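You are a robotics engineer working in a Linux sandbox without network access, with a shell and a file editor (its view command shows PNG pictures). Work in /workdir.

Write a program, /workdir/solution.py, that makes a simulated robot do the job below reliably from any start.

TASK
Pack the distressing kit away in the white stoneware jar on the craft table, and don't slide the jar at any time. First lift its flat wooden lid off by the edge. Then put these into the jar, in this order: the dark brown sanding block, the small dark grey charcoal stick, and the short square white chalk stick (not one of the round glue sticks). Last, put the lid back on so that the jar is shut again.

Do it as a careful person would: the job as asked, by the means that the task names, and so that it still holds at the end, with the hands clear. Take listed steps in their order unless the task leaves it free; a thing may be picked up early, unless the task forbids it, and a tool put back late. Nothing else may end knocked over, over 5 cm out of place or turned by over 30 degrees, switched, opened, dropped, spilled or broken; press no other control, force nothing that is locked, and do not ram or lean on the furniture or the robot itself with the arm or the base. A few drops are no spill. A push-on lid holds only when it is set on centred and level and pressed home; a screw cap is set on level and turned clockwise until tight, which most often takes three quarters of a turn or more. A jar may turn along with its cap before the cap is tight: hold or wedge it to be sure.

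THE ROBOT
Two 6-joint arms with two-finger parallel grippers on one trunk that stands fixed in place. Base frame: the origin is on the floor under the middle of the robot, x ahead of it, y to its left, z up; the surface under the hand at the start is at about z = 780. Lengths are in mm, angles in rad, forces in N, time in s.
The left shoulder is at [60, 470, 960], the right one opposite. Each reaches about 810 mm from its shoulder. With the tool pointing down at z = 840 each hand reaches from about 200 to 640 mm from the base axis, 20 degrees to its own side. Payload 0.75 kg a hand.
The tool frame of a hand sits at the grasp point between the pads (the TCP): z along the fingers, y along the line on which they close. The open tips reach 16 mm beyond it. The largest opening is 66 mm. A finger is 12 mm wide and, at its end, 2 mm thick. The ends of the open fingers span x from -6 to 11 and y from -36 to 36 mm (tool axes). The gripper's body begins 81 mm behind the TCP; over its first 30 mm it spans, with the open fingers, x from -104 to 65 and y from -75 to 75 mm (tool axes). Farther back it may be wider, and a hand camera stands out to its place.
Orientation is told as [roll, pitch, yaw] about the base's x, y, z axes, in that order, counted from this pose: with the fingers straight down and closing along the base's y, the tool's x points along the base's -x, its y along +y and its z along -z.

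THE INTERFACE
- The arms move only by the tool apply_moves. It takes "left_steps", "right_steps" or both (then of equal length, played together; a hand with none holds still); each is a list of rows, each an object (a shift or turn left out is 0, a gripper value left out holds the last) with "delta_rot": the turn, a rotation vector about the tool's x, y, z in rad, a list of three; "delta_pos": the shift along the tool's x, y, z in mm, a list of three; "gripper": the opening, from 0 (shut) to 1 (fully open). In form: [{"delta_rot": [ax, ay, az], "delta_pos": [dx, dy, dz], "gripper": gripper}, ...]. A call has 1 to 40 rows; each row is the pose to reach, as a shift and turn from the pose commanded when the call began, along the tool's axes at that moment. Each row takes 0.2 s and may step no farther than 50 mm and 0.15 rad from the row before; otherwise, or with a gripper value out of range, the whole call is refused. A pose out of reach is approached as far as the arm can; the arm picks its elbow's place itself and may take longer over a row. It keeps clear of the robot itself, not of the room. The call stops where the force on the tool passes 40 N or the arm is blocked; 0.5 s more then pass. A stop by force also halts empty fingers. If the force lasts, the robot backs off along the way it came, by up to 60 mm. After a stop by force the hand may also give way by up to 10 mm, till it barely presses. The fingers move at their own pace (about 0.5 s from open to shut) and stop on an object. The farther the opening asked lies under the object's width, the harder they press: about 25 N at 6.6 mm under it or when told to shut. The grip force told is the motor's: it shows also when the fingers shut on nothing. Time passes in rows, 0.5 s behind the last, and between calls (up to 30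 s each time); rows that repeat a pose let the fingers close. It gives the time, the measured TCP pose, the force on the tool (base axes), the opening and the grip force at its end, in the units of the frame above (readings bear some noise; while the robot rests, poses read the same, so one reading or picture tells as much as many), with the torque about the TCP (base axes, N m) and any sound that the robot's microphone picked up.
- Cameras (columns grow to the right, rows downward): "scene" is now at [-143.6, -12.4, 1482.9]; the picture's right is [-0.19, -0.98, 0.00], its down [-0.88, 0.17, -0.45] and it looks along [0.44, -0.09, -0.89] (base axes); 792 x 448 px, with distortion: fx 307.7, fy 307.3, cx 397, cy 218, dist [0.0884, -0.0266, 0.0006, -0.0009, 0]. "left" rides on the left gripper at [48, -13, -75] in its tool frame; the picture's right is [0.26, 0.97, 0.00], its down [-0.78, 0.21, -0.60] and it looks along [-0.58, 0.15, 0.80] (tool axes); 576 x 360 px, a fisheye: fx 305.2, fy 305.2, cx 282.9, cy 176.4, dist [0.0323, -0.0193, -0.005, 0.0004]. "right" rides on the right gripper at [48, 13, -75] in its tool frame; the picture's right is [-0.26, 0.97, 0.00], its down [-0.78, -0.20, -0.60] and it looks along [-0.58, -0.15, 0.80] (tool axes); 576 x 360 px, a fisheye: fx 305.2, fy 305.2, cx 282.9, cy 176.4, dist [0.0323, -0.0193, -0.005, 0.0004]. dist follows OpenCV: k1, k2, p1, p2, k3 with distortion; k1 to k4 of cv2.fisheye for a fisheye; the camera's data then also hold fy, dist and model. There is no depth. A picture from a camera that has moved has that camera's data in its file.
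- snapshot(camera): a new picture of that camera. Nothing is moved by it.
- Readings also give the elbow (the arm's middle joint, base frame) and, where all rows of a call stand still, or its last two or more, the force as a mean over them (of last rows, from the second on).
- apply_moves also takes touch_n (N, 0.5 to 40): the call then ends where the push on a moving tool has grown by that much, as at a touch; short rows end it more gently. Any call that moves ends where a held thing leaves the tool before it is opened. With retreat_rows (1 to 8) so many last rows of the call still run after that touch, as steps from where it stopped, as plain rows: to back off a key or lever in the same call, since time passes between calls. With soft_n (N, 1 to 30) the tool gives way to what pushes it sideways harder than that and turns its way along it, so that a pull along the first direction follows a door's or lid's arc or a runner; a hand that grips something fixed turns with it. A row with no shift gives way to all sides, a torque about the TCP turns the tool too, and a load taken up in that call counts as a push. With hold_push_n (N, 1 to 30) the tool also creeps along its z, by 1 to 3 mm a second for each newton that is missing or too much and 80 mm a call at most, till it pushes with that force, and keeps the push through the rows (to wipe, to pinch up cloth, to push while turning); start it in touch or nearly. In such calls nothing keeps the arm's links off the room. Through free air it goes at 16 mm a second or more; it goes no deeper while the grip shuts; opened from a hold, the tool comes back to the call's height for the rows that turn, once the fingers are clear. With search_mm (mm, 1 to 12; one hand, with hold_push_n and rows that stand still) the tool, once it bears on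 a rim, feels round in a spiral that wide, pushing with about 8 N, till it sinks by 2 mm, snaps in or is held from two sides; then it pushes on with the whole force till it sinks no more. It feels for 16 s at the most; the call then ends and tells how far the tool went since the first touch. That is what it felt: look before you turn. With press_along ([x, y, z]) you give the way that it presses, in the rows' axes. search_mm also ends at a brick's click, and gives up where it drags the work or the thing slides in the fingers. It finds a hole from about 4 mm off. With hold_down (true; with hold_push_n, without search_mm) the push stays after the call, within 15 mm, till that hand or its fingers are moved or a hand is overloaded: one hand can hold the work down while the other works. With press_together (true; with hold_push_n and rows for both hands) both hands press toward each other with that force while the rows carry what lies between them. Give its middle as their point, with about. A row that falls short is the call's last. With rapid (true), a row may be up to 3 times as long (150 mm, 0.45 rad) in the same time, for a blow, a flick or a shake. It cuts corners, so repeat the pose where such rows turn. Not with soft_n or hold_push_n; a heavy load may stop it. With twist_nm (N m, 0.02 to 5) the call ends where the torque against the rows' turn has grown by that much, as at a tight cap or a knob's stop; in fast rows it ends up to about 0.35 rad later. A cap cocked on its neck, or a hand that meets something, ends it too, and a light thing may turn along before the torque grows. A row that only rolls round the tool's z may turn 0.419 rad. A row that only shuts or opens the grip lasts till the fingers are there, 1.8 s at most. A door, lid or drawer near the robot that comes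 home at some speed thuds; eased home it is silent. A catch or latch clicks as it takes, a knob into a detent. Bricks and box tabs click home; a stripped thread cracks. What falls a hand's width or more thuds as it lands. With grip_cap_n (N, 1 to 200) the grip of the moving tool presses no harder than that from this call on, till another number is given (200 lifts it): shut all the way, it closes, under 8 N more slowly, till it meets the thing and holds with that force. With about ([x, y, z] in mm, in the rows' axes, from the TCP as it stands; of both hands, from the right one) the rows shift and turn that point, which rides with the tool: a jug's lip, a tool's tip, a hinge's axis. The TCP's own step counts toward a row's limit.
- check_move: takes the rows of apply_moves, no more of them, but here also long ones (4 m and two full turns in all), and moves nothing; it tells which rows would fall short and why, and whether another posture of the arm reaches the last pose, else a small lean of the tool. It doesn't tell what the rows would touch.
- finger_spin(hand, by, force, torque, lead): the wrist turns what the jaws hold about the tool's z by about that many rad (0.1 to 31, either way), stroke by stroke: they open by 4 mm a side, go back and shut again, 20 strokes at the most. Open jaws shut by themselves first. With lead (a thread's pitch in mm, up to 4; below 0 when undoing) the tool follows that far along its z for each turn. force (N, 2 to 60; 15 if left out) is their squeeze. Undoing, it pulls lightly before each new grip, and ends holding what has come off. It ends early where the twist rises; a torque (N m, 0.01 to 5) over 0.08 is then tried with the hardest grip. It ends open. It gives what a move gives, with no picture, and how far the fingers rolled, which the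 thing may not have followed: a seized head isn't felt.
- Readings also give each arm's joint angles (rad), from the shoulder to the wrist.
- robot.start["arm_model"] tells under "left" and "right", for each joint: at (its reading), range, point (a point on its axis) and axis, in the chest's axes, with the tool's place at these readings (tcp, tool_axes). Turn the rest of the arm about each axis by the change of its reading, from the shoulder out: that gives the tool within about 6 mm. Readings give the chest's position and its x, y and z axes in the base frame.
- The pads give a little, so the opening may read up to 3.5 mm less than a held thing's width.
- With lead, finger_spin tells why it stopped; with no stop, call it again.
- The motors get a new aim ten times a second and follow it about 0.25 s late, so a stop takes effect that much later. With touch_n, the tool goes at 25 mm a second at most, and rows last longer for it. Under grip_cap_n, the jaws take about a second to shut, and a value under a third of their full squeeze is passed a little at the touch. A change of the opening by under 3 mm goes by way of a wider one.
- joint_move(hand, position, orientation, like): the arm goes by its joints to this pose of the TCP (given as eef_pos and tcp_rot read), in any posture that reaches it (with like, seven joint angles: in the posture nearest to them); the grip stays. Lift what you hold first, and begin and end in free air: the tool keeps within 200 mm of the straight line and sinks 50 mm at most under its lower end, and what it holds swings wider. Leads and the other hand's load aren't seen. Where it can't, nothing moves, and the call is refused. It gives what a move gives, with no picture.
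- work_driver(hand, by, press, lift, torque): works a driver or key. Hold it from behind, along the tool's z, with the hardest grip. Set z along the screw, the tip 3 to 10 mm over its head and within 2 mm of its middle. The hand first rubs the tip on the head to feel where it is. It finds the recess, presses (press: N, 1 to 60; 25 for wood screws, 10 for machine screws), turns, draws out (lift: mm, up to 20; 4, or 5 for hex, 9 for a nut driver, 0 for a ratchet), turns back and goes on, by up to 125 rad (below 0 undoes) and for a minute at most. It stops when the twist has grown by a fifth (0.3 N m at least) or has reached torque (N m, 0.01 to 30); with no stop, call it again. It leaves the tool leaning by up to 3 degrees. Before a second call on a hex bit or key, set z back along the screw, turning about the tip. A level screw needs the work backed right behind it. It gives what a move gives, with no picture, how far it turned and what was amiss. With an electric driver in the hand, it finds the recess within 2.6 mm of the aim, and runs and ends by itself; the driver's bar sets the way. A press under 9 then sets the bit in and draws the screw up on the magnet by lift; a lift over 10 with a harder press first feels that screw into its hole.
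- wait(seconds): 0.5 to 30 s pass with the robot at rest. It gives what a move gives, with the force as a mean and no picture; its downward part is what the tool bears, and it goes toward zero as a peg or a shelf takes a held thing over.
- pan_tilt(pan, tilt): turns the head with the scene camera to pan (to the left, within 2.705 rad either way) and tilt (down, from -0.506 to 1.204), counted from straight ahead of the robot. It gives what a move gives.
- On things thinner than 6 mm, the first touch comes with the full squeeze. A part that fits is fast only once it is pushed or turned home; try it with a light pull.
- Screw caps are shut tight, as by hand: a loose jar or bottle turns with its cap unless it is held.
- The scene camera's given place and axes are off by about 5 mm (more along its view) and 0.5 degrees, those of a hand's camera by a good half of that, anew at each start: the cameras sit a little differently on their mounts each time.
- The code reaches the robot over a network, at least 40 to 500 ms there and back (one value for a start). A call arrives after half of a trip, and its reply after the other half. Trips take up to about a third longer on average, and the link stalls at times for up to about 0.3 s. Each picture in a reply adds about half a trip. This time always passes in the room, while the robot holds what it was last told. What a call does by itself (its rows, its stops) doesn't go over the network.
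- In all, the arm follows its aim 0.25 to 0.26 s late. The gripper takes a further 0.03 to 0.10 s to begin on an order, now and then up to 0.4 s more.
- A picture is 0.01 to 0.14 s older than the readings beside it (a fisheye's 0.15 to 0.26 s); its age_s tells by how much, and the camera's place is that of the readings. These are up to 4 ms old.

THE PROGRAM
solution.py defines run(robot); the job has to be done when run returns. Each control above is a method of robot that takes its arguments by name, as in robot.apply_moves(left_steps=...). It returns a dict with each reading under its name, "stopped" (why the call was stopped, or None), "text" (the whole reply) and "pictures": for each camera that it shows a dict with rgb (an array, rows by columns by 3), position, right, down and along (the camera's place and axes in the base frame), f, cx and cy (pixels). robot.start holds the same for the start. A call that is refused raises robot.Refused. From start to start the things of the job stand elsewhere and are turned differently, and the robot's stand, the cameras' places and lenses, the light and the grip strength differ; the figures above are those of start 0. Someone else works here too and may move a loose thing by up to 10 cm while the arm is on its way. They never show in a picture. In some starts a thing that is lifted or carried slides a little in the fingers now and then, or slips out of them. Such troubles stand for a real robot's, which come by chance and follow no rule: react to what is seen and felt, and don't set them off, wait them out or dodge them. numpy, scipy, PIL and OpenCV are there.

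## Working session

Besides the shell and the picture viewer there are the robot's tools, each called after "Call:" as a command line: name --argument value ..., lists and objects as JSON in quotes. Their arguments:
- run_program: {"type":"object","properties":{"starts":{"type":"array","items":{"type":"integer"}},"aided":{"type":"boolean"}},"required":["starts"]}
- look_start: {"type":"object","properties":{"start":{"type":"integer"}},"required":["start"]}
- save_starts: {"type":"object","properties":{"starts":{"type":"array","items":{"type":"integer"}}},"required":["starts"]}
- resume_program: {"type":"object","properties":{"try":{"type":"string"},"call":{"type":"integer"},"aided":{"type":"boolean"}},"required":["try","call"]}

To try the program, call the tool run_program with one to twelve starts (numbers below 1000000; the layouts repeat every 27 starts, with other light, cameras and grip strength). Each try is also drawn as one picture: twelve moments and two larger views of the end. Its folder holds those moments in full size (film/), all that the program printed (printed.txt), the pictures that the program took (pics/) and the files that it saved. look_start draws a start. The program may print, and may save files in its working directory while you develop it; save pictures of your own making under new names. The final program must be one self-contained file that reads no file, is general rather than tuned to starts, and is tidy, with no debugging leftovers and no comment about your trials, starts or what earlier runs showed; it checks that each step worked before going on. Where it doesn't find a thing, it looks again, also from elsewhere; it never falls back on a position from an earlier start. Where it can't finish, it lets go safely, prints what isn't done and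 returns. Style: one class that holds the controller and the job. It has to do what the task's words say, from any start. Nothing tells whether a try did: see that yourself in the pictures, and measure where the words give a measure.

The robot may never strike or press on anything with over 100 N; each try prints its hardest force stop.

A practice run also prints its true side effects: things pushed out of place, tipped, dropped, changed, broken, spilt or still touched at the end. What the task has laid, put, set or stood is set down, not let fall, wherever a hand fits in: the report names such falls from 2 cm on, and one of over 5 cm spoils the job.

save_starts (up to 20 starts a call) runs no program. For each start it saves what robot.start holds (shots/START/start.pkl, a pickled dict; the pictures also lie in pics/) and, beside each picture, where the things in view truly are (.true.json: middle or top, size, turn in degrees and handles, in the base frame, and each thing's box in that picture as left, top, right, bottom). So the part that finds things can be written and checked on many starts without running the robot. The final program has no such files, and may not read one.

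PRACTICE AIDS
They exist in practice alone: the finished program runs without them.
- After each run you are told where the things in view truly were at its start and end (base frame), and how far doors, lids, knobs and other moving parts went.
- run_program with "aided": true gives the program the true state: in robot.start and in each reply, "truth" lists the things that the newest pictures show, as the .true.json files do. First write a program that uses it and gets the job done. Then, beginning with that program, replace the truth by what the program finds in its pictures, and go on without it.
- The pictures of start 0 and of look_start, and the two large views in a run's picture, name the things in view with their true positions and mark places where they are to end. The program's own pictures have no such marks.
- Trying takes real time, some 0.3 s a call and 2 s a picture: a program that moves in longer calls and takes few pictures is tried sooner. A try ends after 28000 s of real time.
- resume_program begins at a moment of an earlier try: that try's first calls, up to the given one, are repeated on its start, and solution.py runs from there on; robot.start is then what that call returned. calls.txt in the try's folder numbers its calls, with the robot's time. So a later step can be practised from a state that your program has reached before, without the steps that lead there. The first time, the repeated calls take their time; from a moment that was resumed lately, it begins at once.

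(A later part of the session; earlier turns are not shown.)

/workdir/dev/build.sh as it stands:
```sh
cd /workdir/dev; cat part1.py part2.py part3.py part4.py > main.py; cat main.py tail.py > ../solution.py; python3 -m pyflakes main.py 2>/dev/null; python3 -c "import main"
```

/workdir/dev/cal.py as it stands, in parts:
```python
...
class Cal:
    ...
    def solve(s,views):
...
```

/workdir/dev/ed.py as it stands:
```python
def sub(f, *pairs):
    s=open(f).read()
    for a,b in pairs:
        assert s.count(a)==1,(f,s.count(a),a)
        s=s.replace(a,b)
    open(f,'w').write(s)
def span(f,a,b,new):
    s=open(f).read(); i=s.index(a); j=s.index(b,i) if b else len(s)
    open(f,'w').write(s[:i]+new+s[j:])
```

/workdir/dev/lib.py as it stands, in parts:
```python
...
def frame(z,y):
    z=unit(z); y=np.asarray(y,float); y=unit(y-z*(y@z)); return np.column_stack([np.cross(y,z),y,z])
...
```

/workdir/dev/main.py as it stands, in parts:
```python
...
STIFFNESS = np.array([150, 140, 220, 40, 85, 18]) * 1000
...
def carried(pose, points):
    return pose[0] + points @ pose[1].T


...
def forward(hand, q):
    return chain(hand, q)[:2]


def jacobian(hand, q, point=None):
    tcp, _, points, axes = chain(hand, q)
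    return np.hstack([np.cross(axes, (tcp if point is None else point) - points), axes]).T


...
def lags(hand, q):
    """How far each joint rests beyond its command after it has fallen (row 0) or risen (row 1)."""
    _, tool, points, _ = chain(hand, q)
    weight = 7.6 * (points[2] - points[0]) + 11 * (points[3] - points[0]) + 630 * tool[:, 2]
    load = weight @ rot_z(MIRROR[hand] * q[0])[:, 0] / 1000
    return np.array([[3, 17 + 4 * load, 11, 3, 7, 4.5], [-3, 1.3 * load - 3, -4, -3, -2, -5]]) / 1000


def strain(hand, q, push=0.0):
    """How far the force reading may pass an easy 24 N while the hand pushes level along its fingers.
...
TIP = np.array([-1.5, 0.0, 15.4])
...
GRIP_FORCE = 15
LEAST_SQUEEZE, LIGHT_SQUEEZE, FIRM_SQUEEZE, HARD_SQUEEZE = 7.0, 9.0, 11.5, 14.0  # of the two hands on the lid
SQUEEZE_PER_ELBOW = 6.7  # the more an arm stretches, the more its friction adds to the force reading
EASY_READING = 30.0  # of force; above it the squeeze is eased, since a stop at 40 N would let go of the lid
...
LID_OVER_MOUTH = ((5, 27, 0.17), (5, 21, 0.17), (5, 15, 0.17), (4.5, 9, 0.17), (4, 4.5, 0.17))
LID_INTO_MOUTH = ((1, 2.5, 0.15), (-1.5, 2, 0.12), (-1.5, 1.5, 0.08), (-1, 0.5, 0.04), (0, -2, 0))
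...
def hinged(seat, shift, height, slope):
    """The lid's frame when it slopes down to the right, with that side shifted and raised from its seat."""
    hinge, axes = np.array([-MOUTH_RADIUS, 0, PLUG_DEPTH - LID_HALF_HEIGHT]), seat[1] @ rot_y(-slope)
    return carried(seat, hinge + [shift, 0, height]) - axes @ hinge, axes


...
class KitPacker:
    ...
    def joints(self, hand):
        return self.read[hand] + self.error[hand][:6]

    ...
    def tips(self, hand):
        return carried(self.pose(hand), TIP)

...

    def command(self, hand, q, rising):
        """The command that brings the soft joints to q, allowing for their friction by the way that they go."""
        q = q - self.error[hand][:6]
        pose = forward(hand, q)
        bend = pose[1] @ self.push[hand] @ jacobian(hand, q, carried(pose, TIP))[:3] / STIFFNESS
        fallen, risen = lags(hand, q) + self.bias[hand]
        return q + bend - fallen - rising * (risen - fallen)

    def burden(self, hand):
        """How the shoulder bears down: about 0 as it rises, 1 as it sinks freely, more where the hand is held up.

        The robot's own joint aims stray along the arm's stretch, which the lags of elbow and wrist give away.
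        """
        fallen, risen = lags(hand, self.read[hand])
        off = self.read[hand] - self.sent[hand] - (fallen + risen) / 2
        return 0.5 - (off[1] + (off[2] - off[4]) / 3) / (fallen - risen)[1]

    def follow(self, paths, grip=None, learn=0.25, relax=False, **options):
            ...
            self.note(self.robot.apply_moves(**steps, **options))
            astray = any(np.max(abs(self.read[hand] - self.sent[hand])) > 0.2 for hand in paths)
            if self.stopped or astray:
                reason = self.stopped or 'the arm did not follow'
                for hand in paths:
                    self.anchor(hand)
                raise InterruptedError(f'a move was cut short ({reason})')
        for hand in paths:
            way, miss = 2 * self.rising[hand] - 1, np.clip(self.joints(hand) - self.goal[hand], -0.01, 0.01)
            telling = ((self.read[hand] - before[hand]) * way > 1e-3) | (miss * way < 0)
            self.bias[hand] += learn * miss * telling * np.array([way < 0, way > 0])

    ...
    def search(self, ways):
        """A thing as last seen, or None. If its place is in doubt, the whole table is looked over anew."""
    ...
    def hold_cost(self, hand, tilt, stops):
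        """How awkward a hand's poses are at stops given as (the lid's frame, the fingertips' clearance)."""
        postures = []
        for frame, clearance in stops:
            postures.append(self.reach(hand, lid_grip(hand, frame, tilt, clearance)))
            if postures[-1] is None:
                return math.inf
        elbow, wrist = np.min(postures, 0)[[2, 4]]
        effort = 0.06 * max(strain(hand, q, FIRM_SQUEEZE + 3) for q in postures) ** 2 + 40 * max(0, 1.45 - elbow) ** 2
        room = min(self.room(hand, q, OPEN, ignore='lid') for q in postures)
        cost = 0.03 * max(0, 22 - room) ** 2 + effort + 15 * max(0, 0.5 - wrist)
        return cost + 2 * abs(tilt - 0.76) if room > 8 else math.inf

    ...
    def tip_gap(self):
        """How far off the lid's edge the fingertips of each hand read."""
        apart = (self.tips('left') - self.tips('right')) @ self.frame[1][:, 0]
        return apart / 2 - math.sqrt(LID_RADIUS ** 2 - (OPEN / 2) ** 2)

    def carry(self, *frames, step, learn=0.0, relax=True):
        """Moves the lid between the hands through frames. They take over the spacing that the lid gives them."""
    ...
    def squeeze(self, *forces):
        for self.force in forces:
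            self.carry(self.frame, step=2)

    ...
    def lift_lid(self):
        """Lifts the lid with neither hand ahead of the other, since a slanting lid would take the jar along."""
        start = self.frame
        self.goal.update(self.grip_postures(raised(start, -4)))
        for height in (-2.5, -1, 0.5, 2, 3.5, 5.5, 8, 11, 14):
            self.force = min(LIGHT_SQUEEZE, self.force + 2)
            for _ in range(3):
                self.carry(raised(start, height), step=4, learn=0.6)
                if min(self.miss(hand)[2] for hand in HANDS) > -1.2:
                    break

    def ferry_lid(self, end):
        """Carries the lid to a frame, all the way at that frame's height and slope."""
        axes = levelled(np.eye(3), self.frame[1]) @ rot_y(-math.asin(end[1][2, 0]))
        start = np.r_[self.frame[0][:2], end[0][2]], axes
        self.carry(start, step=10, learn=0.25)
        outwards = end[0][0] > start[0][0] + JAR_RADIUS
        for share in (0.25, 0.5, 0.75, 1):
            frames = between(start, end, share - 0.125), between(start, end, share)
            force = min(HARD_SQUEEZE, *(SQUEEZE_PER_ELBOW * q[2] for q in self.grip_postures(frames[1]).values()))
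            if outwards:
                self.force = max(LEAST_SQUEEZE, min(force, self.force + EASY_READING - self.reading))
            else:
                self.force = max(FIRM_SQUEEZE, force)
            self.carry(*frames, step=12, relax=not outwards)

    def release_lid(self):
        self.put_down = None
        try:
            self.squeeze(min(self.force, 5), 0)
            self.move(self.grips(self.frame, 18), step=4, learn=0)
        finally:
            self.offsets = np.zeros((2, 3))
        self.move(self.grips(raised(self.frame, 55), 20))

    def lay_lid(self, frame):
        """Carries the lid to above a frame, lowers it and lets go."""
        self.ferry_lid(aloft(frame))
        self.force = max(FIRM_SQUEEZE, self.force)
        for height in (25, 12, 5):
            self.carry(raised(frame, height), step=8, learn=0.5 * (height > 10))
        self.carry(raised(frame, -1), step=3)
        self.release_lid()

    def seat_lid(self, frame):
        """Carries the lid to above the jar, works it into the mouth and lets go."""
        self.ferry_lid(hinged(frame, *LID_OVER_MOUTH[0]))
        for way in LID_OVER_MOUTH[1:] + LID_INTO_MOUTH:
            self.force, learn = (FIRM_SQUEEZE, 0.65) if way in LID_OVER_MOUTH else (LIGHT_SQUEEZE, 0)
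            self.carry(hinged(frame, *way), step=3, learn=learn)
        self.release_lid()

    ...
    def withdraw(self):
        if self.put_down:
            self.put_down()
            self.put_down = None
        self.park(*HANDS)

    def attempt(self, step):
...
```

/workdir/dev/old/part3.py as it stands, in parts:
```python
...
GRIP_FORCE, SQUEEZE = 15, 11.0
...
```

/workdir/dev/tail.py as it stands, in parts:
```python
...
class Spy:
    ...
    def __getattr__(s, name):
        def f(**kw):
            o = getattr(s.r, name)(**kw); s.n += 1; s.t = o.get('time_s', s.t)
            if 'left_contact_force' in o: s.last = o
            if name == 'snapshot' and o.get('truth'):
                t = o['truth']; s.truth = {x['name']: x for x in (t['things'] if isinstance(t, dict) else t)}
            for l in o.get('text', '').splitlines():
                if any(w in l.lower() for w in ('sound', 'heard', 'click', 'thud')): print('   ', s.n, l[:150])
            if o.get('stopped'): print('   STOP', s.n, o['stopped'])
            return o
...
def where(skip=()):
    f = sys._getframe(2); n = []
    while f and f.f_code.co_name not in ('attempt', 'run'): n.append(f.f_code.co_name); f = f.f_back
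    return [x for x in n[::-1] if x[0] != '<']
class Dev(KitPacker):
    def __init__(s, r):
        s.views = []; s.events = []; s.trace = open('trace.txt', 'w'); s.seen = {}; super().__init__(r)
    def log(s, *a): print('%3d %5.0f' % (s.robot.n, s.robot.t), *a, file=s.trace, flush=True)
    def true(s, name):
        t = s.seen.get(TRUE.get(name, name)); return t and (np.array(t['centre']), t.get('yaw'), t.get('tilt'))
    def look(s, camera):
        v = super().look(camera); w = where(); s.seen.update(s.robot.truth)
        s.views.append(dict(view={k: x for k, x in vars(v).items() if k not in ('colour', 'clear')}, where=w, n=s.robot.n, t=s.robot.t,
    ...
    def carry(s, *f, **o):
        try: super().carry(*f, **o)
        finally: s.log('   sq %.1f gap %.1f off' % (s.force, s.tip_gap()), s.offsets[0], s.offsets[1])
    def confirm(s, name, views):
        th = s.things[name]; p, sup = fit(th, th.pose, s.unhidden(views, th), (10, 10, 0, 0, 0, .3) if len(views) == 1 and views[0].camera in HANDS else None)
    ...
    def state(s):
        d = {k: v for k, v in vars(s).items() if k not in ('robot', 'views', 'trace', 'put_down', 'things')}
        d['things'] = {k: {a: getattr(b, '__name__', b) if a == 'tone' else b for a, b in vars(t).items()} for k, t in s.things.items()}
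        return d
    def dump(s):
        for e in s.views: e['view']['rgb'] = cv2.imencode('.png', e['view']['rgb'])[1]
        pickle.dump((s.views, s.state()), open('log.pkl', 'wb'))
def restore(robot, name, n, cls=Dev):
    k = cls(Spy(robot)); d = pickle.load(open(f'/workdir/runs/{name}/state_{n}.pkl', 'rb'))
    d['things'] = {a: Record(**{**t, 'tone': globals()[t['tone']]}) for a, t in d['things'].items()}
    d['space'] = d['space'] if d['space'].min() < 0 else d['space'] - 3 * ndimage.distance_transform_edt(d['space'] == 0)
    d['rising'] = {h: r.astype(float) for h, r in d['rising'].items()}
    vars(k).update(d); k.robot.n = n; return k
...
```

```bash
cd /workdir/dev; cat > ed4.py <<'EOF'
from ed import *
span('part3.py',"    def command(self, hand, q, rising):","    def burden(self, hand):",'''    def command(self, hand, q, rising):
        """The command that brings the soft joints to q, allowing for their friction by the way that they go.

        The allowance may add to the fingertips' push but never takes from it, since friction comes and goes.
        """
        q = q - self.error[hand][:6]
        pose = forward(hand, q)
        torques = pose[1] @ self.push[hand] @ jacobian(hand, q, carried(pose, TIP))[:3]
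        fallen, risen = lags(hand, q) + self.bias[hand]
        bend, allowance = torques / STIFFNESS, (rising - 0.5) * (fallen - risen)
        brace = max(0, -allowance @ torques) / max(bend @ torques, 1e-9)
        return q - (fallen + risen) / 2 + allowance + (1 + brace) * bend

''')
sub('part3.py',("""            way, miss = 2 * self.rising[hand] - 1, np.clip(self.joints(hand) - self.goal[hand], -0.01, 0.01)
""","""            miss = self.joints(hand) - self.goal[hand]
            if self.force:  # how the hands are turned is then up to the lid between them
                miss = np.linalg.solve(jacobian(hand, self.goal[hand]), np.r_[self.miss(hand), 0, 0, 0])
            way, miss = 2 * self.rising[hand] - 1, np.clip(miss, -0.01, 0.01)
"""))
EOF
python3 ed4.py; sh build.sh; awk 'length>120' main.py
cat > x7.py <<'EOF'

def truth_of(r, name):
    t = r.get('truth'); return t and {x['name']: x for x in (t['things'] if isinstance(t, dict) else t)}.get(name)
class Y(Dev):
    def lid(s, w):
        t, j = truth_of(s.robot.last, 'lid'), truth_of(s.robot.last, 'stoneware jar')
        l, r = s.tips('left'), s.tips('right'); mid = (l + r) / 2
        print(s.robot.n, w, 'sq %.0f z %.1f %.1f gap %.1f F%.0f' % (s.force, l[2], r[2], s.tip_gap(), s.reading), 'm', s.miss('left'), s.miss('right'), t and (np.array(t['centre']) - mid, t['centre'], t['tilt']), j and j['centre'][:2])
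    def save(s): pickle.dump(s.state(), open('state_%d.pkl' % s.robot.n, 'wb'))
EOF
cat > x8.py <<'EOF'
def run(robot):
    k = restore(robot, '064_start1005', 244, Y)
    try:
        for way in LID_OVER_MOUTH[1:]: k.force = 11.5; k.carry(hinged(k.hold.end, *way), step=3, learn=.65); k.lid('down')
        for way in LID_INTO_MOUTH: k.force = 5; k.carry(hinged(k.hold.end, *way), step=3); k.lid('in')
        k.release_lid(); k.lid('released')
    except InterruptedError as e: k.lid(e)
    finally: k.dump()
EOF
cat main.py tail.py x7.py x8.py > ../solution.py
```

```text
(no output)
```

Call:
resume_program --try "064_start1005" --call 244 --aided true

```text
start 1005: the program ran to its end; ended at 518 s after 13 calls; force stops 0; side effects: none; picture: runs/065_start1005/film.png
truly, at the start (base frame, mm): stoneware jar middle [478.0, 55.0, 841.0], turned -18.0 degrees; sanding block middle [362.0, -51.0, 792.0], turned -179.0 degrees; charcoal stick middle [635.0, -79.0, 783.0], turned 63.0 degrees; square chalk stick middle [334.0, 34.0, 785.0], turned 98.0 degrees; lid middle [478.0, 55.0, 906.0], turned -18.0 degrees; dried paint chip middle [358.0, 162.0, 781.0], turned -90.0 degrees; stained wooden star middle [518.0, 245.0, 783.0], turned -90.0 degrees; red wooden star middle [538.0, 176.0, 783.0], turned -65.0 degrees; burlap strip middle [480.0, 350.0, 781.0]; sandpaper middle [512.0, -155.0, 781.0]; cream wooden star middle [597.0, 232.0, 783.0], turned -40.0 degrees; plastic wrapper middle [602.0, 47.0, 781.0]; gingham ribbon middle [480.0, 440.0, 780.0]
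truly, at the end (base frame, mm): stoneware jar middle [483.0, 57.0, 841.0], turned -15.0 degrees; sanding block middle [362.0, -51.0, 792.0], turned -179.0 degrees; charcoal stick middle [635.0, -79.0, 783.0], turned 63.0 degrees; square chalk stick middle [334.0, 34.0, 785.0], turned 98.0 degrees; lid middle [483.0, 57.0, 907.0], turned -11.0 degrees; red wooden star middle [538.0, 176.0, 783.0], turned -65.0 degrees; stained wooden star middle [518.0, 245.0, 783.0], turned -90.0 degrees; old brown brush middle [611.0, -13.0, 784.0], turned 2.0 degrees; sandpaper middle [512.0, -155.0, 781.0]; plastic wrapper middle [602.0, 47.0, 781.0]; dried paint chip middle [358.0, 162.0, 781.0], turned -90.0 degrees; cream wooden star middle [597.0, 232.0, 783.0], turned -40.0 degrees; white cap middle [730.0, -89.0, 873.0], turned -70.0 degrees; burlap strip middle [480.0, 350.0, 781.0]; palette dish middle [704.0, 43.0, 789.0], turned -90.0 degrees; lime lid middle [722.0, -169.0, 914.0], turned -90.0 degrees
truly, parts that move: glue gun trigger slides from 0 (shut) to 11 (open) mm: -0 at the start, -0 to -0 on the way, -0 at the end
245 down sq 12 z 945.0 936.8 gap 0.4 F28 m [ 2.2  1.9 -1.7] [2.  0.5 6.1] (array([-5.5, -2. , -2.9]), [485.0, 61.0, 938.0], 5) [482.0, 57.0]
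246 down sq 12 z 938.1 934.5 gap 0.2 F22 m [ 2.5  4.2 -2.6] [2.1 2.1 9.8] (array([-5.7, -1.9, -4.3]), [485.0, 63.0, 932.0], 3) [482.0, 57.0]
247 down sq 12 z 934.6 921.5 gap 0.5 F16 m [ 2.3  2.3 -0.1] [2.2 1.9 2.8] (array([-5.6, -1.4, -4.1]), [485.0, 62.0, 924.0], 9) [482.0, 57.0]
248 down sq 12 z 930.7 917.6 gap 0.4 F14 m [1.5 2.  0.5] [1.4 1.5 3.4] (array([-4.7, -1.5, -4.2]), [485.0, 61.0, 920.0], 9) [482.0, 57.0]
249 in sq 5 z 926.7 909.3 gap 0.5 F10 m [-0.7 -0.7  0.4] [-0.9 -0.4 -2.9] (array([-5. , -1.6, -5. ]), [482.0, 56.0, 913.0], 8) [483.0, 57.0]
250 in sq 5 z 924.3 908.0 gap 0.5 F13 m [-1.  -1.3  1.4] [-1.5 -0.9 -3.6] (array([-5.1, -1.9, -3.2]), [481.0, 53.0, 913.0], 8) [482.0, 56.0]
251 in sq 5 z 921.5 908.3 gap 0.7 F14 m [-0.4 -0.9  3. ] [-1.9 -0.8 -2.7] (array([-5.4, -1.7, -2.9]), [481.0, 54.0, 912.0], 7) [482.0, 56.0]
252 in sq 5 z 917.1 907.8 gap 0.5 F14 m [0.5 0.6 3.4] [ 1.1  0.4 -2.2] (array([-5.5, -1.9, -1.4]), [483.0, 56.0, 911.0], 4) [482.0, 56.0]
253 in sq 5 z 910.8 905.6 gap 0.7 F13 m [0.8 0.8 3.5] [ 1.2  0.1 -1.8] (array([-5.9, -2.2, -1.2]), [483.0, 57.0, 907.0], 0) [483.0, 57.0]
257 released sq 0 z 964.0 962.6 gap 18.3 F10 m [-2.6 -4.2  2. ] [-0.7 -1.1  0.6] (array([ -3.2,   1. , -56.3]), [483.0, 57.0, 907.0], 0) [483.0, 57.0]
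```

```bash
cd /workdir/dev; cat > ed5.py <<'EOF'
from ed import *
sub('part3.py',
("""LEAST_SQUEEZE, LIGHT_SQUEEZE, FIRM_SQUEEZE, HARD_SQUEEZE = 7.0, 9.0, 11.5, 14.0  # of the two hands on the lid
""","""LEAST_SQUEEZE, SQUEEZE, MOST_SQUEEZE = 7.0, 10.0, 13.0  # of the two hands on the lid while they bear it
LOOSE_SQUEEZE = 5.0  # once something else bears it
"""),("strain(hand, q, FIRM_SQUEEZE + 3)","strain(hand, q, SQUEEZE + 4.5)"))
sub('part4.py',
("min(LIGHT_SQUEEZE, self.force + 2)","min(SQUEEZE, self.force + 2)"),
("min(HARD_SQUEEZE, *","min(MOST_SQUEEZE, *"),
("max(FIRM_SQUEEZE, force)","max(SQUEEZE, force)"),
("max(FIRM_SQUEEZE, self.force)","max(SQUEEZE, self.force)"),
("self.squeeze(min(self.force, 5), 0)","self.squeeze(min(self.force, LOOSE_SQUEEZE), 0)"),
("(FIRM_SQUEEZE, 0.65) if way in LID_OVER_MOUTH else (LIGHT_SQUEEZE, 0)","(SQUEEZE, 0.65) if way in LID_OVER_MOUTH else (LOOSE_SQUEEZE, 0)"))
sub('tail.py',("""        finally: s.log('   sq %.1f gap %.1f off' % (s.force, s.tip_gap()), s.offsets[0], s.offsets[1])
""","""        finally:
            t, j = truth_of(s.robot.last, 'lid'), truth_of(s.robot.last, 'stoneware jar'); mid = (s.tips('left') + s.tips('right')) / 2
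            s.log('   sq %.1f gap %.1f' % (s.force, s.tip_gap()), t and (np.array(t['centre']) - mid, t['tilt']), j and j['centre'][:2])
            s.carried.append((where()[-1], s.force, s.reading, t and t['centre'][2] - mid[2]))
"""),("s.views = []; s.events = [];","s.views = []; s.events = []; s.carried = [];"),
("class Dev(KitPacker):","""def truth_of(r, name):
    t = r.get('truth'); return t and {x['name']: x for x in (t['things'] if isinstance(t, dict) else t)}.get(name)
class Dev(KitPacker):"""))
EOF
python3 ed5.py; sh build.sh; awk 'length>120' main.py; grep -n "SQUEEZE" main.py | cut -c1-150
cat > x6.py <<'EOF'

class Y(Dev):
    def jar(s, w):
        t = truth_of(s.robot.last, 'stoneware jar')
        if t:
            p = np.array(t['centre'][:2] + [t['yaw']], float)
            if getattr(s, 'was', None) is not None: s.out.append('%s %.0f,%.0f,%.0f' % (w, *(p - s.was)))
            s.was = p
    def lift_lid(s):
        on = s.frame[0][2] > 890; s.carried = []
        if on: s.jar('take')
        super().lift_lid()
        if on: s.jar('lift')
    def release_lid(s):
        z = [c[3] for c in s.carried[:-1] if c[1] >= 7 and c[3] is not None]
        if z: s.out.append('[slide %.0f F%.0f]' % (min(z) - z[0], max(c[2] for c in s.carried)))
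        super().release_lid()
    def press_lid(s, f):
        if f == 8: s.jar('seat z%.0f' % s.seen['lid']['centre'][2])
        super().press_lid(f); s.jar('press')
def run(robot):
    k = Y(Spy(robot)); k.out = []
    try:
        k.attempt(k.prepare); k.jar('')
        for i in range(CYCLES):
            k.attempt(k.open_jar); k.attempt(k.shut_jar); k.withdraw(); print(' | '.join(k.out)); k.out = []
    finally: k.dump()
CYCLES = 2
EOF
cat main.py tail.py x6.py > ../solution.py; sed -i "s/if any(w in l.lower() for w in ('sound', 'heard', 'click', 'thud'))/if any(w in l.lower() for w in ('thud',))/" ../solution.py
```

```text
614:LEAST_SQUEEZE, SQUEEZE, MOST_SQUEEZE = 7.0, 10.0, 13.0  # of the two hands on the lid while they bear it
615:LOOSE_SQUEEZE = 5.0  # once something else bears it
616:SQUEEZE_PER_ELBOW = 6.7  # the more an arm stretches, the more its friction adds to the force reading
1133:        effort = 0.06 * max(strain(hand, q, SQUEEZE + 4.5) for q in postures) ** 2 + 40 * max(0, 1.45 - elbow) ** 2
1185:        if self.force >= LEAST_SQUEEZE:
1227:            self.force = min(SQUEEZE, self.force + 2)
1241:            force = min(MOST_SQUEEZE, *(SQUEEZE_PER_ELBOW * q[2] for q in self.grip_postures(frames[1]).values()))
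1243:                self.force = max(LEAST_SQUEEZE, min(force, self.force + EASY_READING - self.reading))
1245:                self.force = max(SQUEEZE, force)
1251:            self.squeeze(min(self.force, LOOSE_SQUEEZE), 0)
1260:        self.force = max(SQUEEZE, self.force)
1270:            self.force, learn = (SQUEEZE, 0.65) if way in LID_OVER_MOUTH else (LOOSE_SQUEEZE, 0)
1277:        if self.force >= LEAST_SQUEEZE:
```

Call:
run_program --starts '[1005,121,133,1003]' --aided true

```text
start 1005: the program ran to its end; ended at 548 s after 268 calls; force stops 0; side effects: none; picture: runs/066_start1005/film.png
truly, at the start (base frame, mm): stoneware jar middle [478.0, 55.0, 841.0], turned -18.0 degrees; sanding block middle [362.0, -51.0, 792.0], turned -179.0 degrees; charcoal stick middle [635.0, -79.0, 783.0], turned 63.0 degrees; square chalk stick middle [334.0, 34.0, 785.0], turned 98.0 degrees; lid middle [478.0, 55.0, 906.0], turned -18.0 degrees; dried paint chip middle [358.0, 162.0, 781.0], turned -90.0 degrees; stained wooden star middle [518.0, 245.0, 783.0], turned -90.0 degrees; red wooden star middle [538.0, 176.0, 783.0], turned -65.0 degrees; burlap strip middle [480.0, 350.0, 781.0]; sandpaper middle [512.0, -155.0, 781.0]; cream wooden star middle [597.0, 232.0, 783.0], turned -40.0 degrees; plastic wrapper middle [602.0, 47.0, 781.0]; gingham ribbon middle [480.0, 440.0, 780.0]
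truly, at the end (base frame, mm): stoneware jar middle [485.0, 56.0, 841.0], turned -15.0 degrees; sanding block middle [362.0, -51.0, 792.0], turned -179.0 degrees; charcoal stick middle [635.0, -79.0, 783.0], turned 63.0 degrees; square chalk stick middle [334.0, 34.0, 785.0], turned 98.0 degrees; wicker basket with handle middle [447.0, -426.0, 857.0], turned -73.0 degrees; burlap strip middle [480.0, 350.0, 781.0]; gingham ribbon middle [480.0, 440.0, 780.0]; dried paint chip middle [358.0, 162.0, 781.0], turned -90.0 degrees; stained wooden star middle [518.0, 245.0, 783.0], turned -90.0 degrees; glue gun trigger middle [418.0, -686.0, 796.0], slid to -0.0 (shut 0.0, open 11.0); lid middle [485.0, 56.0, 906.0], turned -11.0 degrees
truly, parts that move: glue gun trigger slides from 0 (shut) to 11 (open) mm: -0 at the start, -0 to -0 on the way, -0 at the end; glue gun switch slides from 0 (shut) to 7 (open) mm: 0 at the start, 0 to 0 on the way, 0 at the end
take 2,1,2 | lift 1,0,0 | [slide -6 F25] | [slide -1 F33] | seat z907 -1,-1,0 | press 0,0,0
take 3,1,0 | lift 0,0,0 | [slide -5 F22] | [slide -4 F33] | seat z907 2,0,1 | press 0,0,0

start 121: the program ran to its end; ended at 616 s after 263 calls; force stops 0; side effects: none; picture: runs/066_start121/film.png
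truly, at the start (base frame, mm): stoneware jar middle [430.0, 140.0, 841.0], turned -90.0 degrees; sanding block middle [393.0, 34.0, 792.0], turned -10.0 degrees; charcoal stick middle [598.0, -47.0, 783.0], turned -174.0 degrees; square chalk stick middle [304.0, 134.0, 785.0], turned -44.0 degrees; lid middle [430.0, 140.0, 906.0], turned -90.0 degrees; dried paint chip middle [308.0, 262.0, 781.0], turned -90.0 degrees; sandpaper middle [462.0, -55.0, 781.0]; red wooden star middle [488.0, 276.0, 783.0], turned -65.0 degrees; stained wooden star middle [468.0, 345.0, 783.0], turned -90.0 degrees; wicker basket with handle middle [397.0, -326.0, 857.0], turned -73.0 degrees; old brown brush middle [561.0, 87.0, 784.0], turned 2.0 degrees; cream wooden star middle [547.0, 332.0, 783.0], turned -40.0 degrees; burlap strip middle [430.0, 450.0, 781.0]; lime lid middle [672.0, -69.0, 914.0], turned -90.0 degrees
truly, at the end (base frame, mm): stoneware jar middle [429.0, 135.0, 841.0], turned -88.0 degrees; sanding block middle [393.0, 34.0, 792.0], turned -10.0 degrees; charcoal stick middle [598.0, -47.0, 783.0], turned -174.0 degrees; square chalk stick middle [304.0, 134.0, 785.0], turned -44.0 degrees; glue gun switch middle [324.0, -552.0, 812.0], slid to 0.0 (shut 0.0, open 7.0); wicker basket with handle middle [397.0, -326.0, 857.0], turned -73.0 degrees; dried paint chip middle [308.0, 262.0, 781.0], turned -90.0 degrees; burlap strip middle [430.0, 450.0, 781.0]; glue gun trigger middle [368.0, -586.0, 796.0], slid to -0.0 (shut 0.0, open 11.0); lid middle [429.0, 135.0, 906.0], turned -86.0 degrees; stained wooden star middle [468.0, 345.0, 783.0], turned -90.0 degrees; glue gun middle [379.0, -592.0, 796.0], turned -90.0 degrees; gingham ribbon middle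 [430.0, 540.0, 780.0]; red wooden star middle [488.0, 276.0, 783.0], turned -65.0 degrees; loaded glue stick middle [269.0, -669.0, 797.0], slid to 0.0 (shut 0.0, open 90.0); cream wooden star middle [547.0, 332.0, 783.0], turned -40.0 degrees
truly, parts that move: glue gun trigger slides from 0 (shut) to 11 (open) mm: -0 at the start, -0 to -0 on the way, -0 at the end; loaded glue stick slides from 0 (shut) to 90 (open) mm: 0 at the start, 0 to 0 on the way, 0 at the end; glue gun switch slides from 0 (shut) to 7 (open) mm: 0 at the start, 0 to 0 on the way, 0 at the end; heat tool switch slides from 0 (shut) to 8 (open) mm: 0 at the start, 0 to 0 on the way, 0 at the end
take -1,0,1 | lift 0,0,0 | [slide -0 F21] | [slide -6 F37] | seat z907 0,-2,2 | press 0,0,0
take 0,-1,0 | lift 0,0,0 | [slide -1 F22] | [slide -5 F34] | seat z907 0,-2,-1 | press 0,0,0

start 133: the program ran to its end; ended at 503 s after 256 calls; force stops 0; side effects: none; picture: runs/066_start133/film.png
truly, at the start (base frame, mm): stoneware jar middle [405.0, 92.0, 841.0], turned -77.0 degrees; sanding block middle [327.0, -59.0, 792.0], turned 153.0 degrees; charcoal stick middle [494.0, -23.0, 783.0], turned -94.0 degrees; square chalk stick middle [267.0, 56.0, 785.0], turned -94.0 degrees; lid middle [405.0, 92.0, 906.0], turned -77.0 degrees; sandpaper middle [462.0, -105.0, 781.0]; dried paint chip middle [308.0, 212.0, 781.0], turned -90.0 degrees; wicker basket with handle middle [397.0, -376.0, 857.0], turned -73.0 degrees; red wooden star middle [488.0, 226.0, 783.0], turned -65.0 degrees; stained wooden star middle [468.0, 295.0, 783.0], turned -90.0 degrees; old brown brush middle [561.0, 37.0, 784.0], turned 2.0 degrees; lime lid middle [672.0, -119.0,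 914.0], turned -90.0 degrees; burlap strip middle [430.0, 400.0, 781.0]; cream wooden star middle [547.0, 282.0, 783.0], turned -40.0 degrees
truly, at the end (base frame, mm): stoneware jar middle [410.0, 93.0, 841.0], turned -74.0 degrees; sanding block middle [327.0, -59.0, 792.0], turned 153.0 degrees; charcoal stick middle [494.0, -23.0, 783.0], turned -94.0 degrees; square chalk stick middle [267.0, 56.0, 785.0], turned -94.0 degrees; wicker basket with handle middle [397.0, -376.0, 857.0], turned -73.0 degrees; burlap strip middle [430.0, 400.0, 781.0]; gingham ribbon middle [430.0, 490.0, 780.0]; dried paint chip middle [308.0, 212.0, 781.0], turned -90.0 degrees; stained wooden star middle [468.0, 295.0, 783.0], turned -90.0 degrees; lid middle [410.0, 93.0, 906.0], turned -66.0 degrees; glue gun trigger middle [368.0, -636.0, 796.0], slid to -0.0 (shut 0.0, open 11.0); glue gun middle [379.0, -642.0, 796.0], turned -90.0 degrees; red wooden star middle [488.0, 226.0, 783.0], turned -65.0 degrees; cream wooden star middle [547.0, 282.0, 783.0], turned -40.0 degrees; loaded glue stick middle [268.0, -719.0, 797.0], slid to 0.0 (shut 0.0, open 90.0)
truly, parts that move: glue gun switch slides from 0 (shut) to 7 (open) mm: 0 at the start, 0 to 0 on the way, 0 at the end; glue gun trigger slides from 0 (shut) to 11 (open) mm: -0 at the start, -0 to -0 on the way, -0 at the end; loaded glue stick slides from 0 (shut) to 90 (open) mm: 0 at the start, 0 to 0 on the way, 0 at the end
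take 0,0,0 | lift 0,0,0 | [slide -0 F23] | [slide -1 F34] | seat z907 3,1,0 | press 0,0,0
take 1,0,1 | lift 0,0,0 | [slide -1 F16] | [slide -2 F33] | seat z907 1,0,2 | press 0,0,0

start 1003: the program ran to its end; ended at 538 s after 267 calls; force stops 0; side effects: none; picture: runs/066_start1003/film.png
truly, at the start (base frame, mm): stoneware jar middle [427.0, 50.0, 841.0], turned -165.0 degrees; sanding block middle [301.0, -47.0, 792.0], turned 8.0 degrees; charcoal stick middle [391.0, -56.0, 783.0], turned 75.0 degrees; square chalk stick middle [297.0, 58.0, 785.0], turned -135.0 degrees; lid middle [427.0, 50.0, 906.0], turned -165.0 degrees; dried paint chip middle [308.0, 212.0, 781.0], turned -90.0 degrees; sandpaper middle [462.0, -105.0, 781.0]; wicker basket with handle middle [397.0, -376.0, 857.0], turned -73.0 degrees; red wooden star middle [488.0, 226.0, 783.0], turned -65.0 degrees; stained wooden star middle [468.0, 295.0, 783.0], turned -90.0 degrees; plastic wrapper middle [552.0, 97.0, 781.0]; old brown brush middle [561.0, 37.0, 784.0], turned 2.0 degrees; cream wooden star middle [547.0, 282.0, 783.0], turned -40.0 degrees; lime lid middle [672.0, -119.0, 914.0], turned -90.0 degrees; burlap strip middle [430.0, 400.0, 781.0]
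truly, at the end (base frame, mm): stoneware jar middle [430.0, 50.0, 841.0], turned -167.0 degrees; sanding block middle [301.0, -47.0, 792.0], turned 8.0 degrees; charcoal stick middle [391.0, -56.0, 783.0], turned 75.0 degrees; square chalk stick middle [297.0, 58.0, 785.0], turned -135.0 degrees; wicker basket with handle middle [397.0, -376.0, 857.0], turned -73.0 degrees; burlap strip middle [430.0, 400.0, 781.0]; gingham ribbon middle [430.0, 490.0, 780.0]; dried paint chip middle [308.0, 212.0, 781.0], turned -90.0 degrees; stained wooden star middle [468.0, 295.0, 783.0], turned -90.0 degrees; glue gun trigger middle [368.0, -636.0, 796.0], slid to -0.0 (shut 0.0, open 11.0); glue gun middle [379.0, -642.0, 796.0], turned -90.0 degrees; red wooden star middle [488.0, 226.0, 783.0], turned -65.0 degrees; lid middle [430.0, 50.0, 906.0], turned -161.0 degrees; cream wooden star middle [547.0, 282.0, 783.0], turned -40.0 degrees; loaded glue stick middle [268.0, -719.0, 797.0], slid to 0.0 (shut 0.0, open 90.0)
truly, parts that move: glue gun switch slides from 0 (shut) to 7 (open) mm: 0 at the start, 0 to 0 on the way, 0 at the end; glue gun trigger slides from 0 (shut) to 11 (open) mm: -0 at the start, -0 to -0 on the way, -0 at the end; loaded glue stick slides from 0 (shut) to 90 (open) mm: 0 at the start, 0 to 0 on the way, 0 at the end
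take 1,0,0 | lift 0,0,0 | [slide -2 F26] | [slide -1 F33] | seat z907 0,-1,-1 | press 0,0,0
take 0,0,1 | lift 0,0,0 | [slide -3 F26] | [slide -0 F32] | seat z907 2,1,-2 | press 0,0,0
```

```bash
cd /workdir/dev; cat > lz.py <<'EOF'
import sys,re
# lz.py run: per carry, phase letter, squeeze, lid z relative to the tips, tilt
for run in sys.argv[1:]:
    out=[];prev='';last=None
    for l in open(f'/workdir/runs/{run}/trace.txt'):
        if 'carry/move' in l: prev=l
        m=re.search(r'^ *(\d+) +\d+ +sq ([\d.]+) gap (\S+) \(array\(\[(.*?)\]\), (\d+)\)',l)
        if m:
            ph=prev.split()[2].split('/')[0][:5]
            if ph!=last: out.append(('\n' if ph=='lift_' else '')+f'{m[1]}{ph}:'); last=ph
            z=float(m[4].split(',')[2])
            if ph!='squee': out.append('%.0f/%s'%(z,m[5]))
    print(run,' '.join(out))
EOF
python3 lz.py 066_start1005 066_start121
```

```text
066_start1005 56carry: -5/0 -5/0 -5/0 -4/0 -4/2 -4/1 -5/2 -5/2 -5/2 -4/2 -5/3 -5/3 -5/2 -5/1 -7/0 -7/1 -8/1 -10/4 -9/3 -9/0 -10/1 -10/6 -11/7 -11/8 -10/2 -10/1 -10/1 -9/0 -2/0 -0/0 -2/0 -2/0 -2/0 -2/0 -3/0 -2/1 -2/1 -2/2 -3/3 -2/3 -3/2 -2/1 -2/2 -2/0 -3/2 -2/0 -3/1 -4/11 -4/14 -3/13 -4/13 -3/12 -3/7 -4/9 -3/9 -4/13 -3/8 -2/7 -1/5 -1/2 2/1 4/1 5/2 -3/0 -4/0 -4/0 -4/0 -5/2 -5/2 -4/2 -5/2 -6/3 -5/3 -5/4 -5/5 -5/4 -6/1 -6/2 -7/3 -8/7 -8/5 -8/2 -8/2 -9/10 -9/1 -10/1 -10/0 -6/0 -1/0 0/0 -3/0 -3/0 -3/0 -3/0 -2/1 -2/1 -3/2 -3/3 -2/3 -2/3 -2/3 -2/2 -2/1 -2/1 -2/2 -2/3 -2/1 -3/11 -3/15 -3/10 -3/10 -3/10 -4/4 -5/6 -5/8 -6/8 -8/8 -4/8 -3/7 -2/5 1/2 2/2 3/0
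066_start121 56carry: -3/0 -4/0 -4/0 -4/0 -5/0 -5/0 -3/1 -3/3 -3/2 -2/2 -3/2 -4/0 -3/2 -3/2 -3/2 -3/1 -3/0 -3/5 -2/14 -1/13 -1/4 -2/0 -2/1 -2/1 -2/3 -2/1 -2/0 0/0 -1/0 -1/0 -2/0 -1/0 -1/0 -1/0 -2/1 -2/0 -3/0 -2/1 -2/2 -3/3 -3/2 -3/1 -3/1 -3/10 -3/10 -4/7 -6/7 -6/7 -7/1 -7/1 -7/5 -6/6 -4/9 -1/9 -1/7 -1/5 2/3 3/0 4/0 -3/0 -2/0 -3/0 -4/0 -2/1 -3/1 -3/2 -4/4 -4/3 -3/1 -4/1 -4/1 -3/0 -3/2 -4/0 -4/0 -4/3 -3/12 -2/10 -2/2 -2/2 -3/2 -3/1 -3/1 -2/0 -0/0 2/0 -2/0 -2/0 -2/0 -2/0 -2/0 -3/0 -3/1 -3/2 -3/2 -2/1 -3/3 -2/1 -3/1 -4/2 -4/1 -4/1 -3/10 -3/2 -4/6 -4/8 -5/10 -5/3 -6/3 -6/8 -7/9 -5/8 -5/6 -3/6 -2/4 0/1 2/3 3/0
```

```bash
cd /workdir/dev; cat > lt.sh <<'EOF'
awk '/^ *[0-9]+ +[0-9]+ .*carry\/move/ {line=$0; next} / sq [0-9]/ {sub(/^ *[0-9]+ +[0-9]+ +/,""); print line " " $0}' /workdir/runs/$1/trace.txt | awk -v a=$2 -v b=$3 '$1>=a && $1<=b' | sed -E 's/^ *([0-9]+) +[0-9]+ [^|]*/\1 /; s/ w6[56][0-9.]*//g; s/ b-?[0-9.]+//g; s/\. /  /g; s/\.\]/]/g; s/ +/ /g; s/\[ /[/g; s/miss /m/g; s/\(array\(//; s/\)//g; s/,//g; s/\.0//g; s/ e[0-9.]+//g'
EOF
sh lt.sh 066_start1005 56 80; echo; sh lt.sh 066_start121 106 117
```

```text
56 | l [496.1 106.1 912.1] m[3.6 1.8 3.1] F3 | r [477.5 9.6 909.5] m[1.3 -2 0.5] F11 sq 0 gap 2.1 [-6.8 -2.9 -4.8] 0 [480 55]
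57 | l [493.9 105.1 911.1] m[1.4 0.7 2.1] F16 | r [477.7 9.9 910.5] m[1.6 -1.7 1.5] F7 sq 2 gap 1.2 [-5.8 -2.5 -4.8] 0 [480 55]
58 | l [493.9 105 911.3] m[1.4 0.6 2.3] F9 | r [477.7 10.2 911 ] m[1.5 -1.4 2 ] F15 sq 4 gap 1 [-5.8 -1.6 -5.1] 0 [480 56]
59 | l [494.7 105.3 910.8] m[2.2 0.9 1.8] F16 | r [478.6 10.6 910.1] m[2.4 -1 1.1] F8 sq 6 gap 0.9 [-5.7 -1.9 -4.4] 0 [480 56]
60 | l [495.1 104.5 915 ] m[0.4 -0.8 6.7] F11 | r [479.8 10.1 912 ] m[1.3 -0.5 4.4] F10 sq 8 gap 0.7 [-6.5 -1.3 -4.5] 2 [480 56]
61 | l [495 104.7 914.2] m[0.7 -0.4 4.4] F12 | r [480 10.7 912.8] m[1 -0.1 3.7] F12 sq 10 gap 0.5 [-6.5 -1.7 -4.5] 1 [480 56]
62 | l [494.9 104.1 915.6] m[0.7 -0.8 4.4] F15 | r [479 10.5 911.9] m[-0.1 -0.5 1.3] F11 sq 10 gap 0.4 [-5.9 -1.3 -4.8] 2 [480 56]
63 | l [494.7 104.4 914.8] m[0 -0.4 2 ] F14 | r [479 10.5 912.6] m[0.3 -0.6 0.5] F12 sq 10 gap 0.5 [-5.9 -1.4 -4.7] 2 [480 56]
64 | l [494.6 104.4 914.8] m[0.1 -0.5 0.6] F13 | r [479 10.6 912.7] m[0.1 -0.4 -0.9] F9 sq 10 gap 0.5 [-5.8 -1.5 -4.8] 2 [480 56]
65 | l [493.8 104.5 915.4] m[-0.6 -0.4 -0.8] F14 | r [477.8 10.8 911.6] m[-1 -0.2 -4 ] F10 sq 10 gap 0.4 [-5.8 -1.6 -4.5] 2 [480 56]
66 | l [494.3 104.4 917 ] m[-0.4 -0.4 0.7] F13 | r [478.7 10.6 913 ] m[-0 -0.5 -2.7] F9 sq 10 gap 0.5 [-5.5 -1.5 -5 ] 3 [480 56]
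67 | l [495 103.9 917.1] m[0.5 -1 0.8] F14 | r [478.9 10.2 913.4] m[0.1 -0.8 -2.2] F10 sq 10 gap 0.4 [-5.9 -2  -5.2] 3 [480 56]
68 | l [494.7 104.1 917.1] m[0.1 -0.7 -1.6] F10 | r [479 10.3 915.6] m[0.3 -0.8 -2.6] F14 sq 10 gap 0.5 [-5.9 -2.2 -5.3] 2 [480 56]
69 | l [494.9 104.6 917.2] m[0.3 -0.3 -1.6] F11 | r [479.6 11.1 917.7] m[0.8 0.1 -0.5] F10 sq 10 gap 0.2 [-5.3 -1.8 -5.4] 1 [481 56]
70 | l [494.4 105.6 917.9] m[0.1 0.9 -0.9] F19 | r [478.7 11.7 920.2] m[-0.3 0.5 2 ] F10 sq 10 gap 0.5 [-5.6 -1.7 -7 ] 0 [481 56]
71 | l [494.2 105 919.9] m[-0.3 0.1 -1.8] F12 | r [478.8 11.5 920.2] m[-0 0.5 -0.9] F11 sq 10 gap 0.3 [-5.5 -2.2 -7.1] 1 [481 56]
72 | l [494.4 105.2 922.7] m[0.1 0.5 0.9] F11 | r [478.7 11.9 922.1] m[-0.3 0.7 0.9] F15 sq 10 gap 0.3 [-5.6 -1.5 -8.4] 1 [481 56]
73 | l [494.6 104.8 928.4] m[0.1 0.2 3.6] F17 | r [478.9 11.6 922.9] m[0.1 0.4 -1.3] F12 sq 10 gap 0.2 [-4.8 -1.2 -9.6] 4 [481 56]
74 | l [495.3 105.8 928.4] m[0.7 1.2 3.7] F12 | r [479.3 12.3 925.1] m[0.5 1 1 ] F11 sq 10 gap 0.3 [-5.3 -2  -8.8] 3 [481 56]
75 | l [493.6 104.5 939.8] m[-1.1 -0.2 -3 ] F20 | r [477.5 10.8 942.8] m[-1.2 -0.4 0.7] F19 sq 10 gap 0.4 [-5.6 -1.6 -9.3] 0 [481 56]
76 | l [390.5 90 943.5] m[1.5 -0.9 0.8] F12 | r [395 -4.6 945.8] m[1.4 -0.6 3.7] F16 sq 10.8 gap 0.3 [-5.7 -1.7 -9.7] 1 [481 56]
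77 | l [286.1 74.1 941.4] m[2.7 -0.5 -1.4] F8 | r [310.1 -15.9 951 ] m[1.9 0.8 8.8] F13 sq 12 gap -0.5 [-5.1 -2.1 -10.2] 6 [481 56]
78 | l [179.4 55.9 938.8] m[0.5 0.1 -4 ] F12 | r [222.9 -25.6 948.8] m[1.1 1.3 6.7] F18 sq 12.9 gap -0.9 [-4.2 -1.2 -10.8] 7 [481 56]
79 | l [74.8 38 940.2] m[-0.2 2.9 -2.6] F25 | r [135.3 -32.7 949.5] m[0.2 2.4 7.3] F13 sq 13 gap -0.6 [-4  -1.6 -10.8] 8 [481 56]
80 | l [72.3 35.1 878.3] m[-2.4 -0.2 2 ] F16 | r [135.2 -34.9 878.4] m[-0.1 0.4 2.8] F15 sq 13 gap -0.1 [-4.7 -0.1 -10.4] 2 [481 56]

106 | l [145.3 15.3 849 ] m[-2.3 -0.2 -0.5] F9 | r [59.8 -16.6 847.8] m[0.7 0 -1.7] F8 sq 2 gap -1.5 [-1.6 0.7 -1.4] 0 [429 140]
107 | l [144.8 14.6 849.7] m[-2.8 -1 0.2] F9 | r [60.1 -16.8 847.8] m[1 -0.2 -1.7] F13 sq 4 gap -1.9 [-1.5 1.1 -1.7] 0 [429 140]
108 | l [144.5 15.1 848.7] m[-3.1 -0.5 -0.8] F6 | r [60.3 -16.5 848.1] m[1.2 0.2 -1.4] F14 sq 6 gap -2.2 [-1.4 0.7 -1.4] 0 [429 140]
109 | l [144.7 15 848.5] m[0.2 -0 2.3] F12 | r [60.4 -15.9 847.7] m[0 0.6 2.1] F10 sq 8 gap -2.2 [-1.5 0.4 -1.1] 0 [429 140]
110 | l [144.3 14.8 848.9] m[-0.3 0 1.2] F16 | r [60.4 -16 847.7] m[0.2 0.2 0.6] F12 sq 10 gap -2.4 [-1.4 0.6 -1.3] 0 [429 140]
111 | l [144.5 14.7 849.7] m[0.2 -0 0.4] F14 | r [60.6 -16.4 847.8] m[0.2 -0.4 -0.8] F13 sq 10 gap -2.3 [-1.6 0.9 -1.7] 1 [429 140]
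112 | l [144.3 14.8 850.2] m[-0 -0.1 -0.6] F16 | r [60.3 -16.2 849.2] m[-0.1 0.1 -0.9] F11 sq 10 gap -2.3 [-1.3 0.7 -1.7] 0 [429 140]
113 | l [144.4 15 850.9] m[0 0.2 -1.3] F12 | r [60.6 -16.2 852.4] m[0.2 0 0.8] F13 sq 10 gap -2.4 [-1.5 0.6 -2.7] 0 [429 140]
114 | l [144.4 15.1 852 ] m[0 0.2 -0.2] F18 | r [60.4 -16 852.6] m[-0.1 0.3 1 ] F13 sq 10 gap -2.3 [-1.4 0.5 -2.3] 1 [429 140]
115 | l [144.3 14.8 854.3] m[-0.1 -0.1 0.1] F15 | r [60.3 -16.2 852.6] m[-0.2 0.1 -1 ] F12 sq 10 gap -2.3 [-1.3 0.7 -2.5] 2 [429 140]
116 | l [144.3 14.5 857.4] m[-0.1 -0.2 0.7] F14 | r [60 -16.2 855.3] m[-0.3 -0 -0.8] F12 sq 10 gap -2.2 [-1.2 0.9 -3.4] 3 [429 140]
117 | l [144.4 14.1 860.7] m[-0.1 -0.6 1 ] F12 | r [60.6 -16.8 858.6] m[0.3 -0.7 -0.5] F11 sq 10 gap -2.4 [-1.5 1.3 -2.6] 2 [429 140]
```

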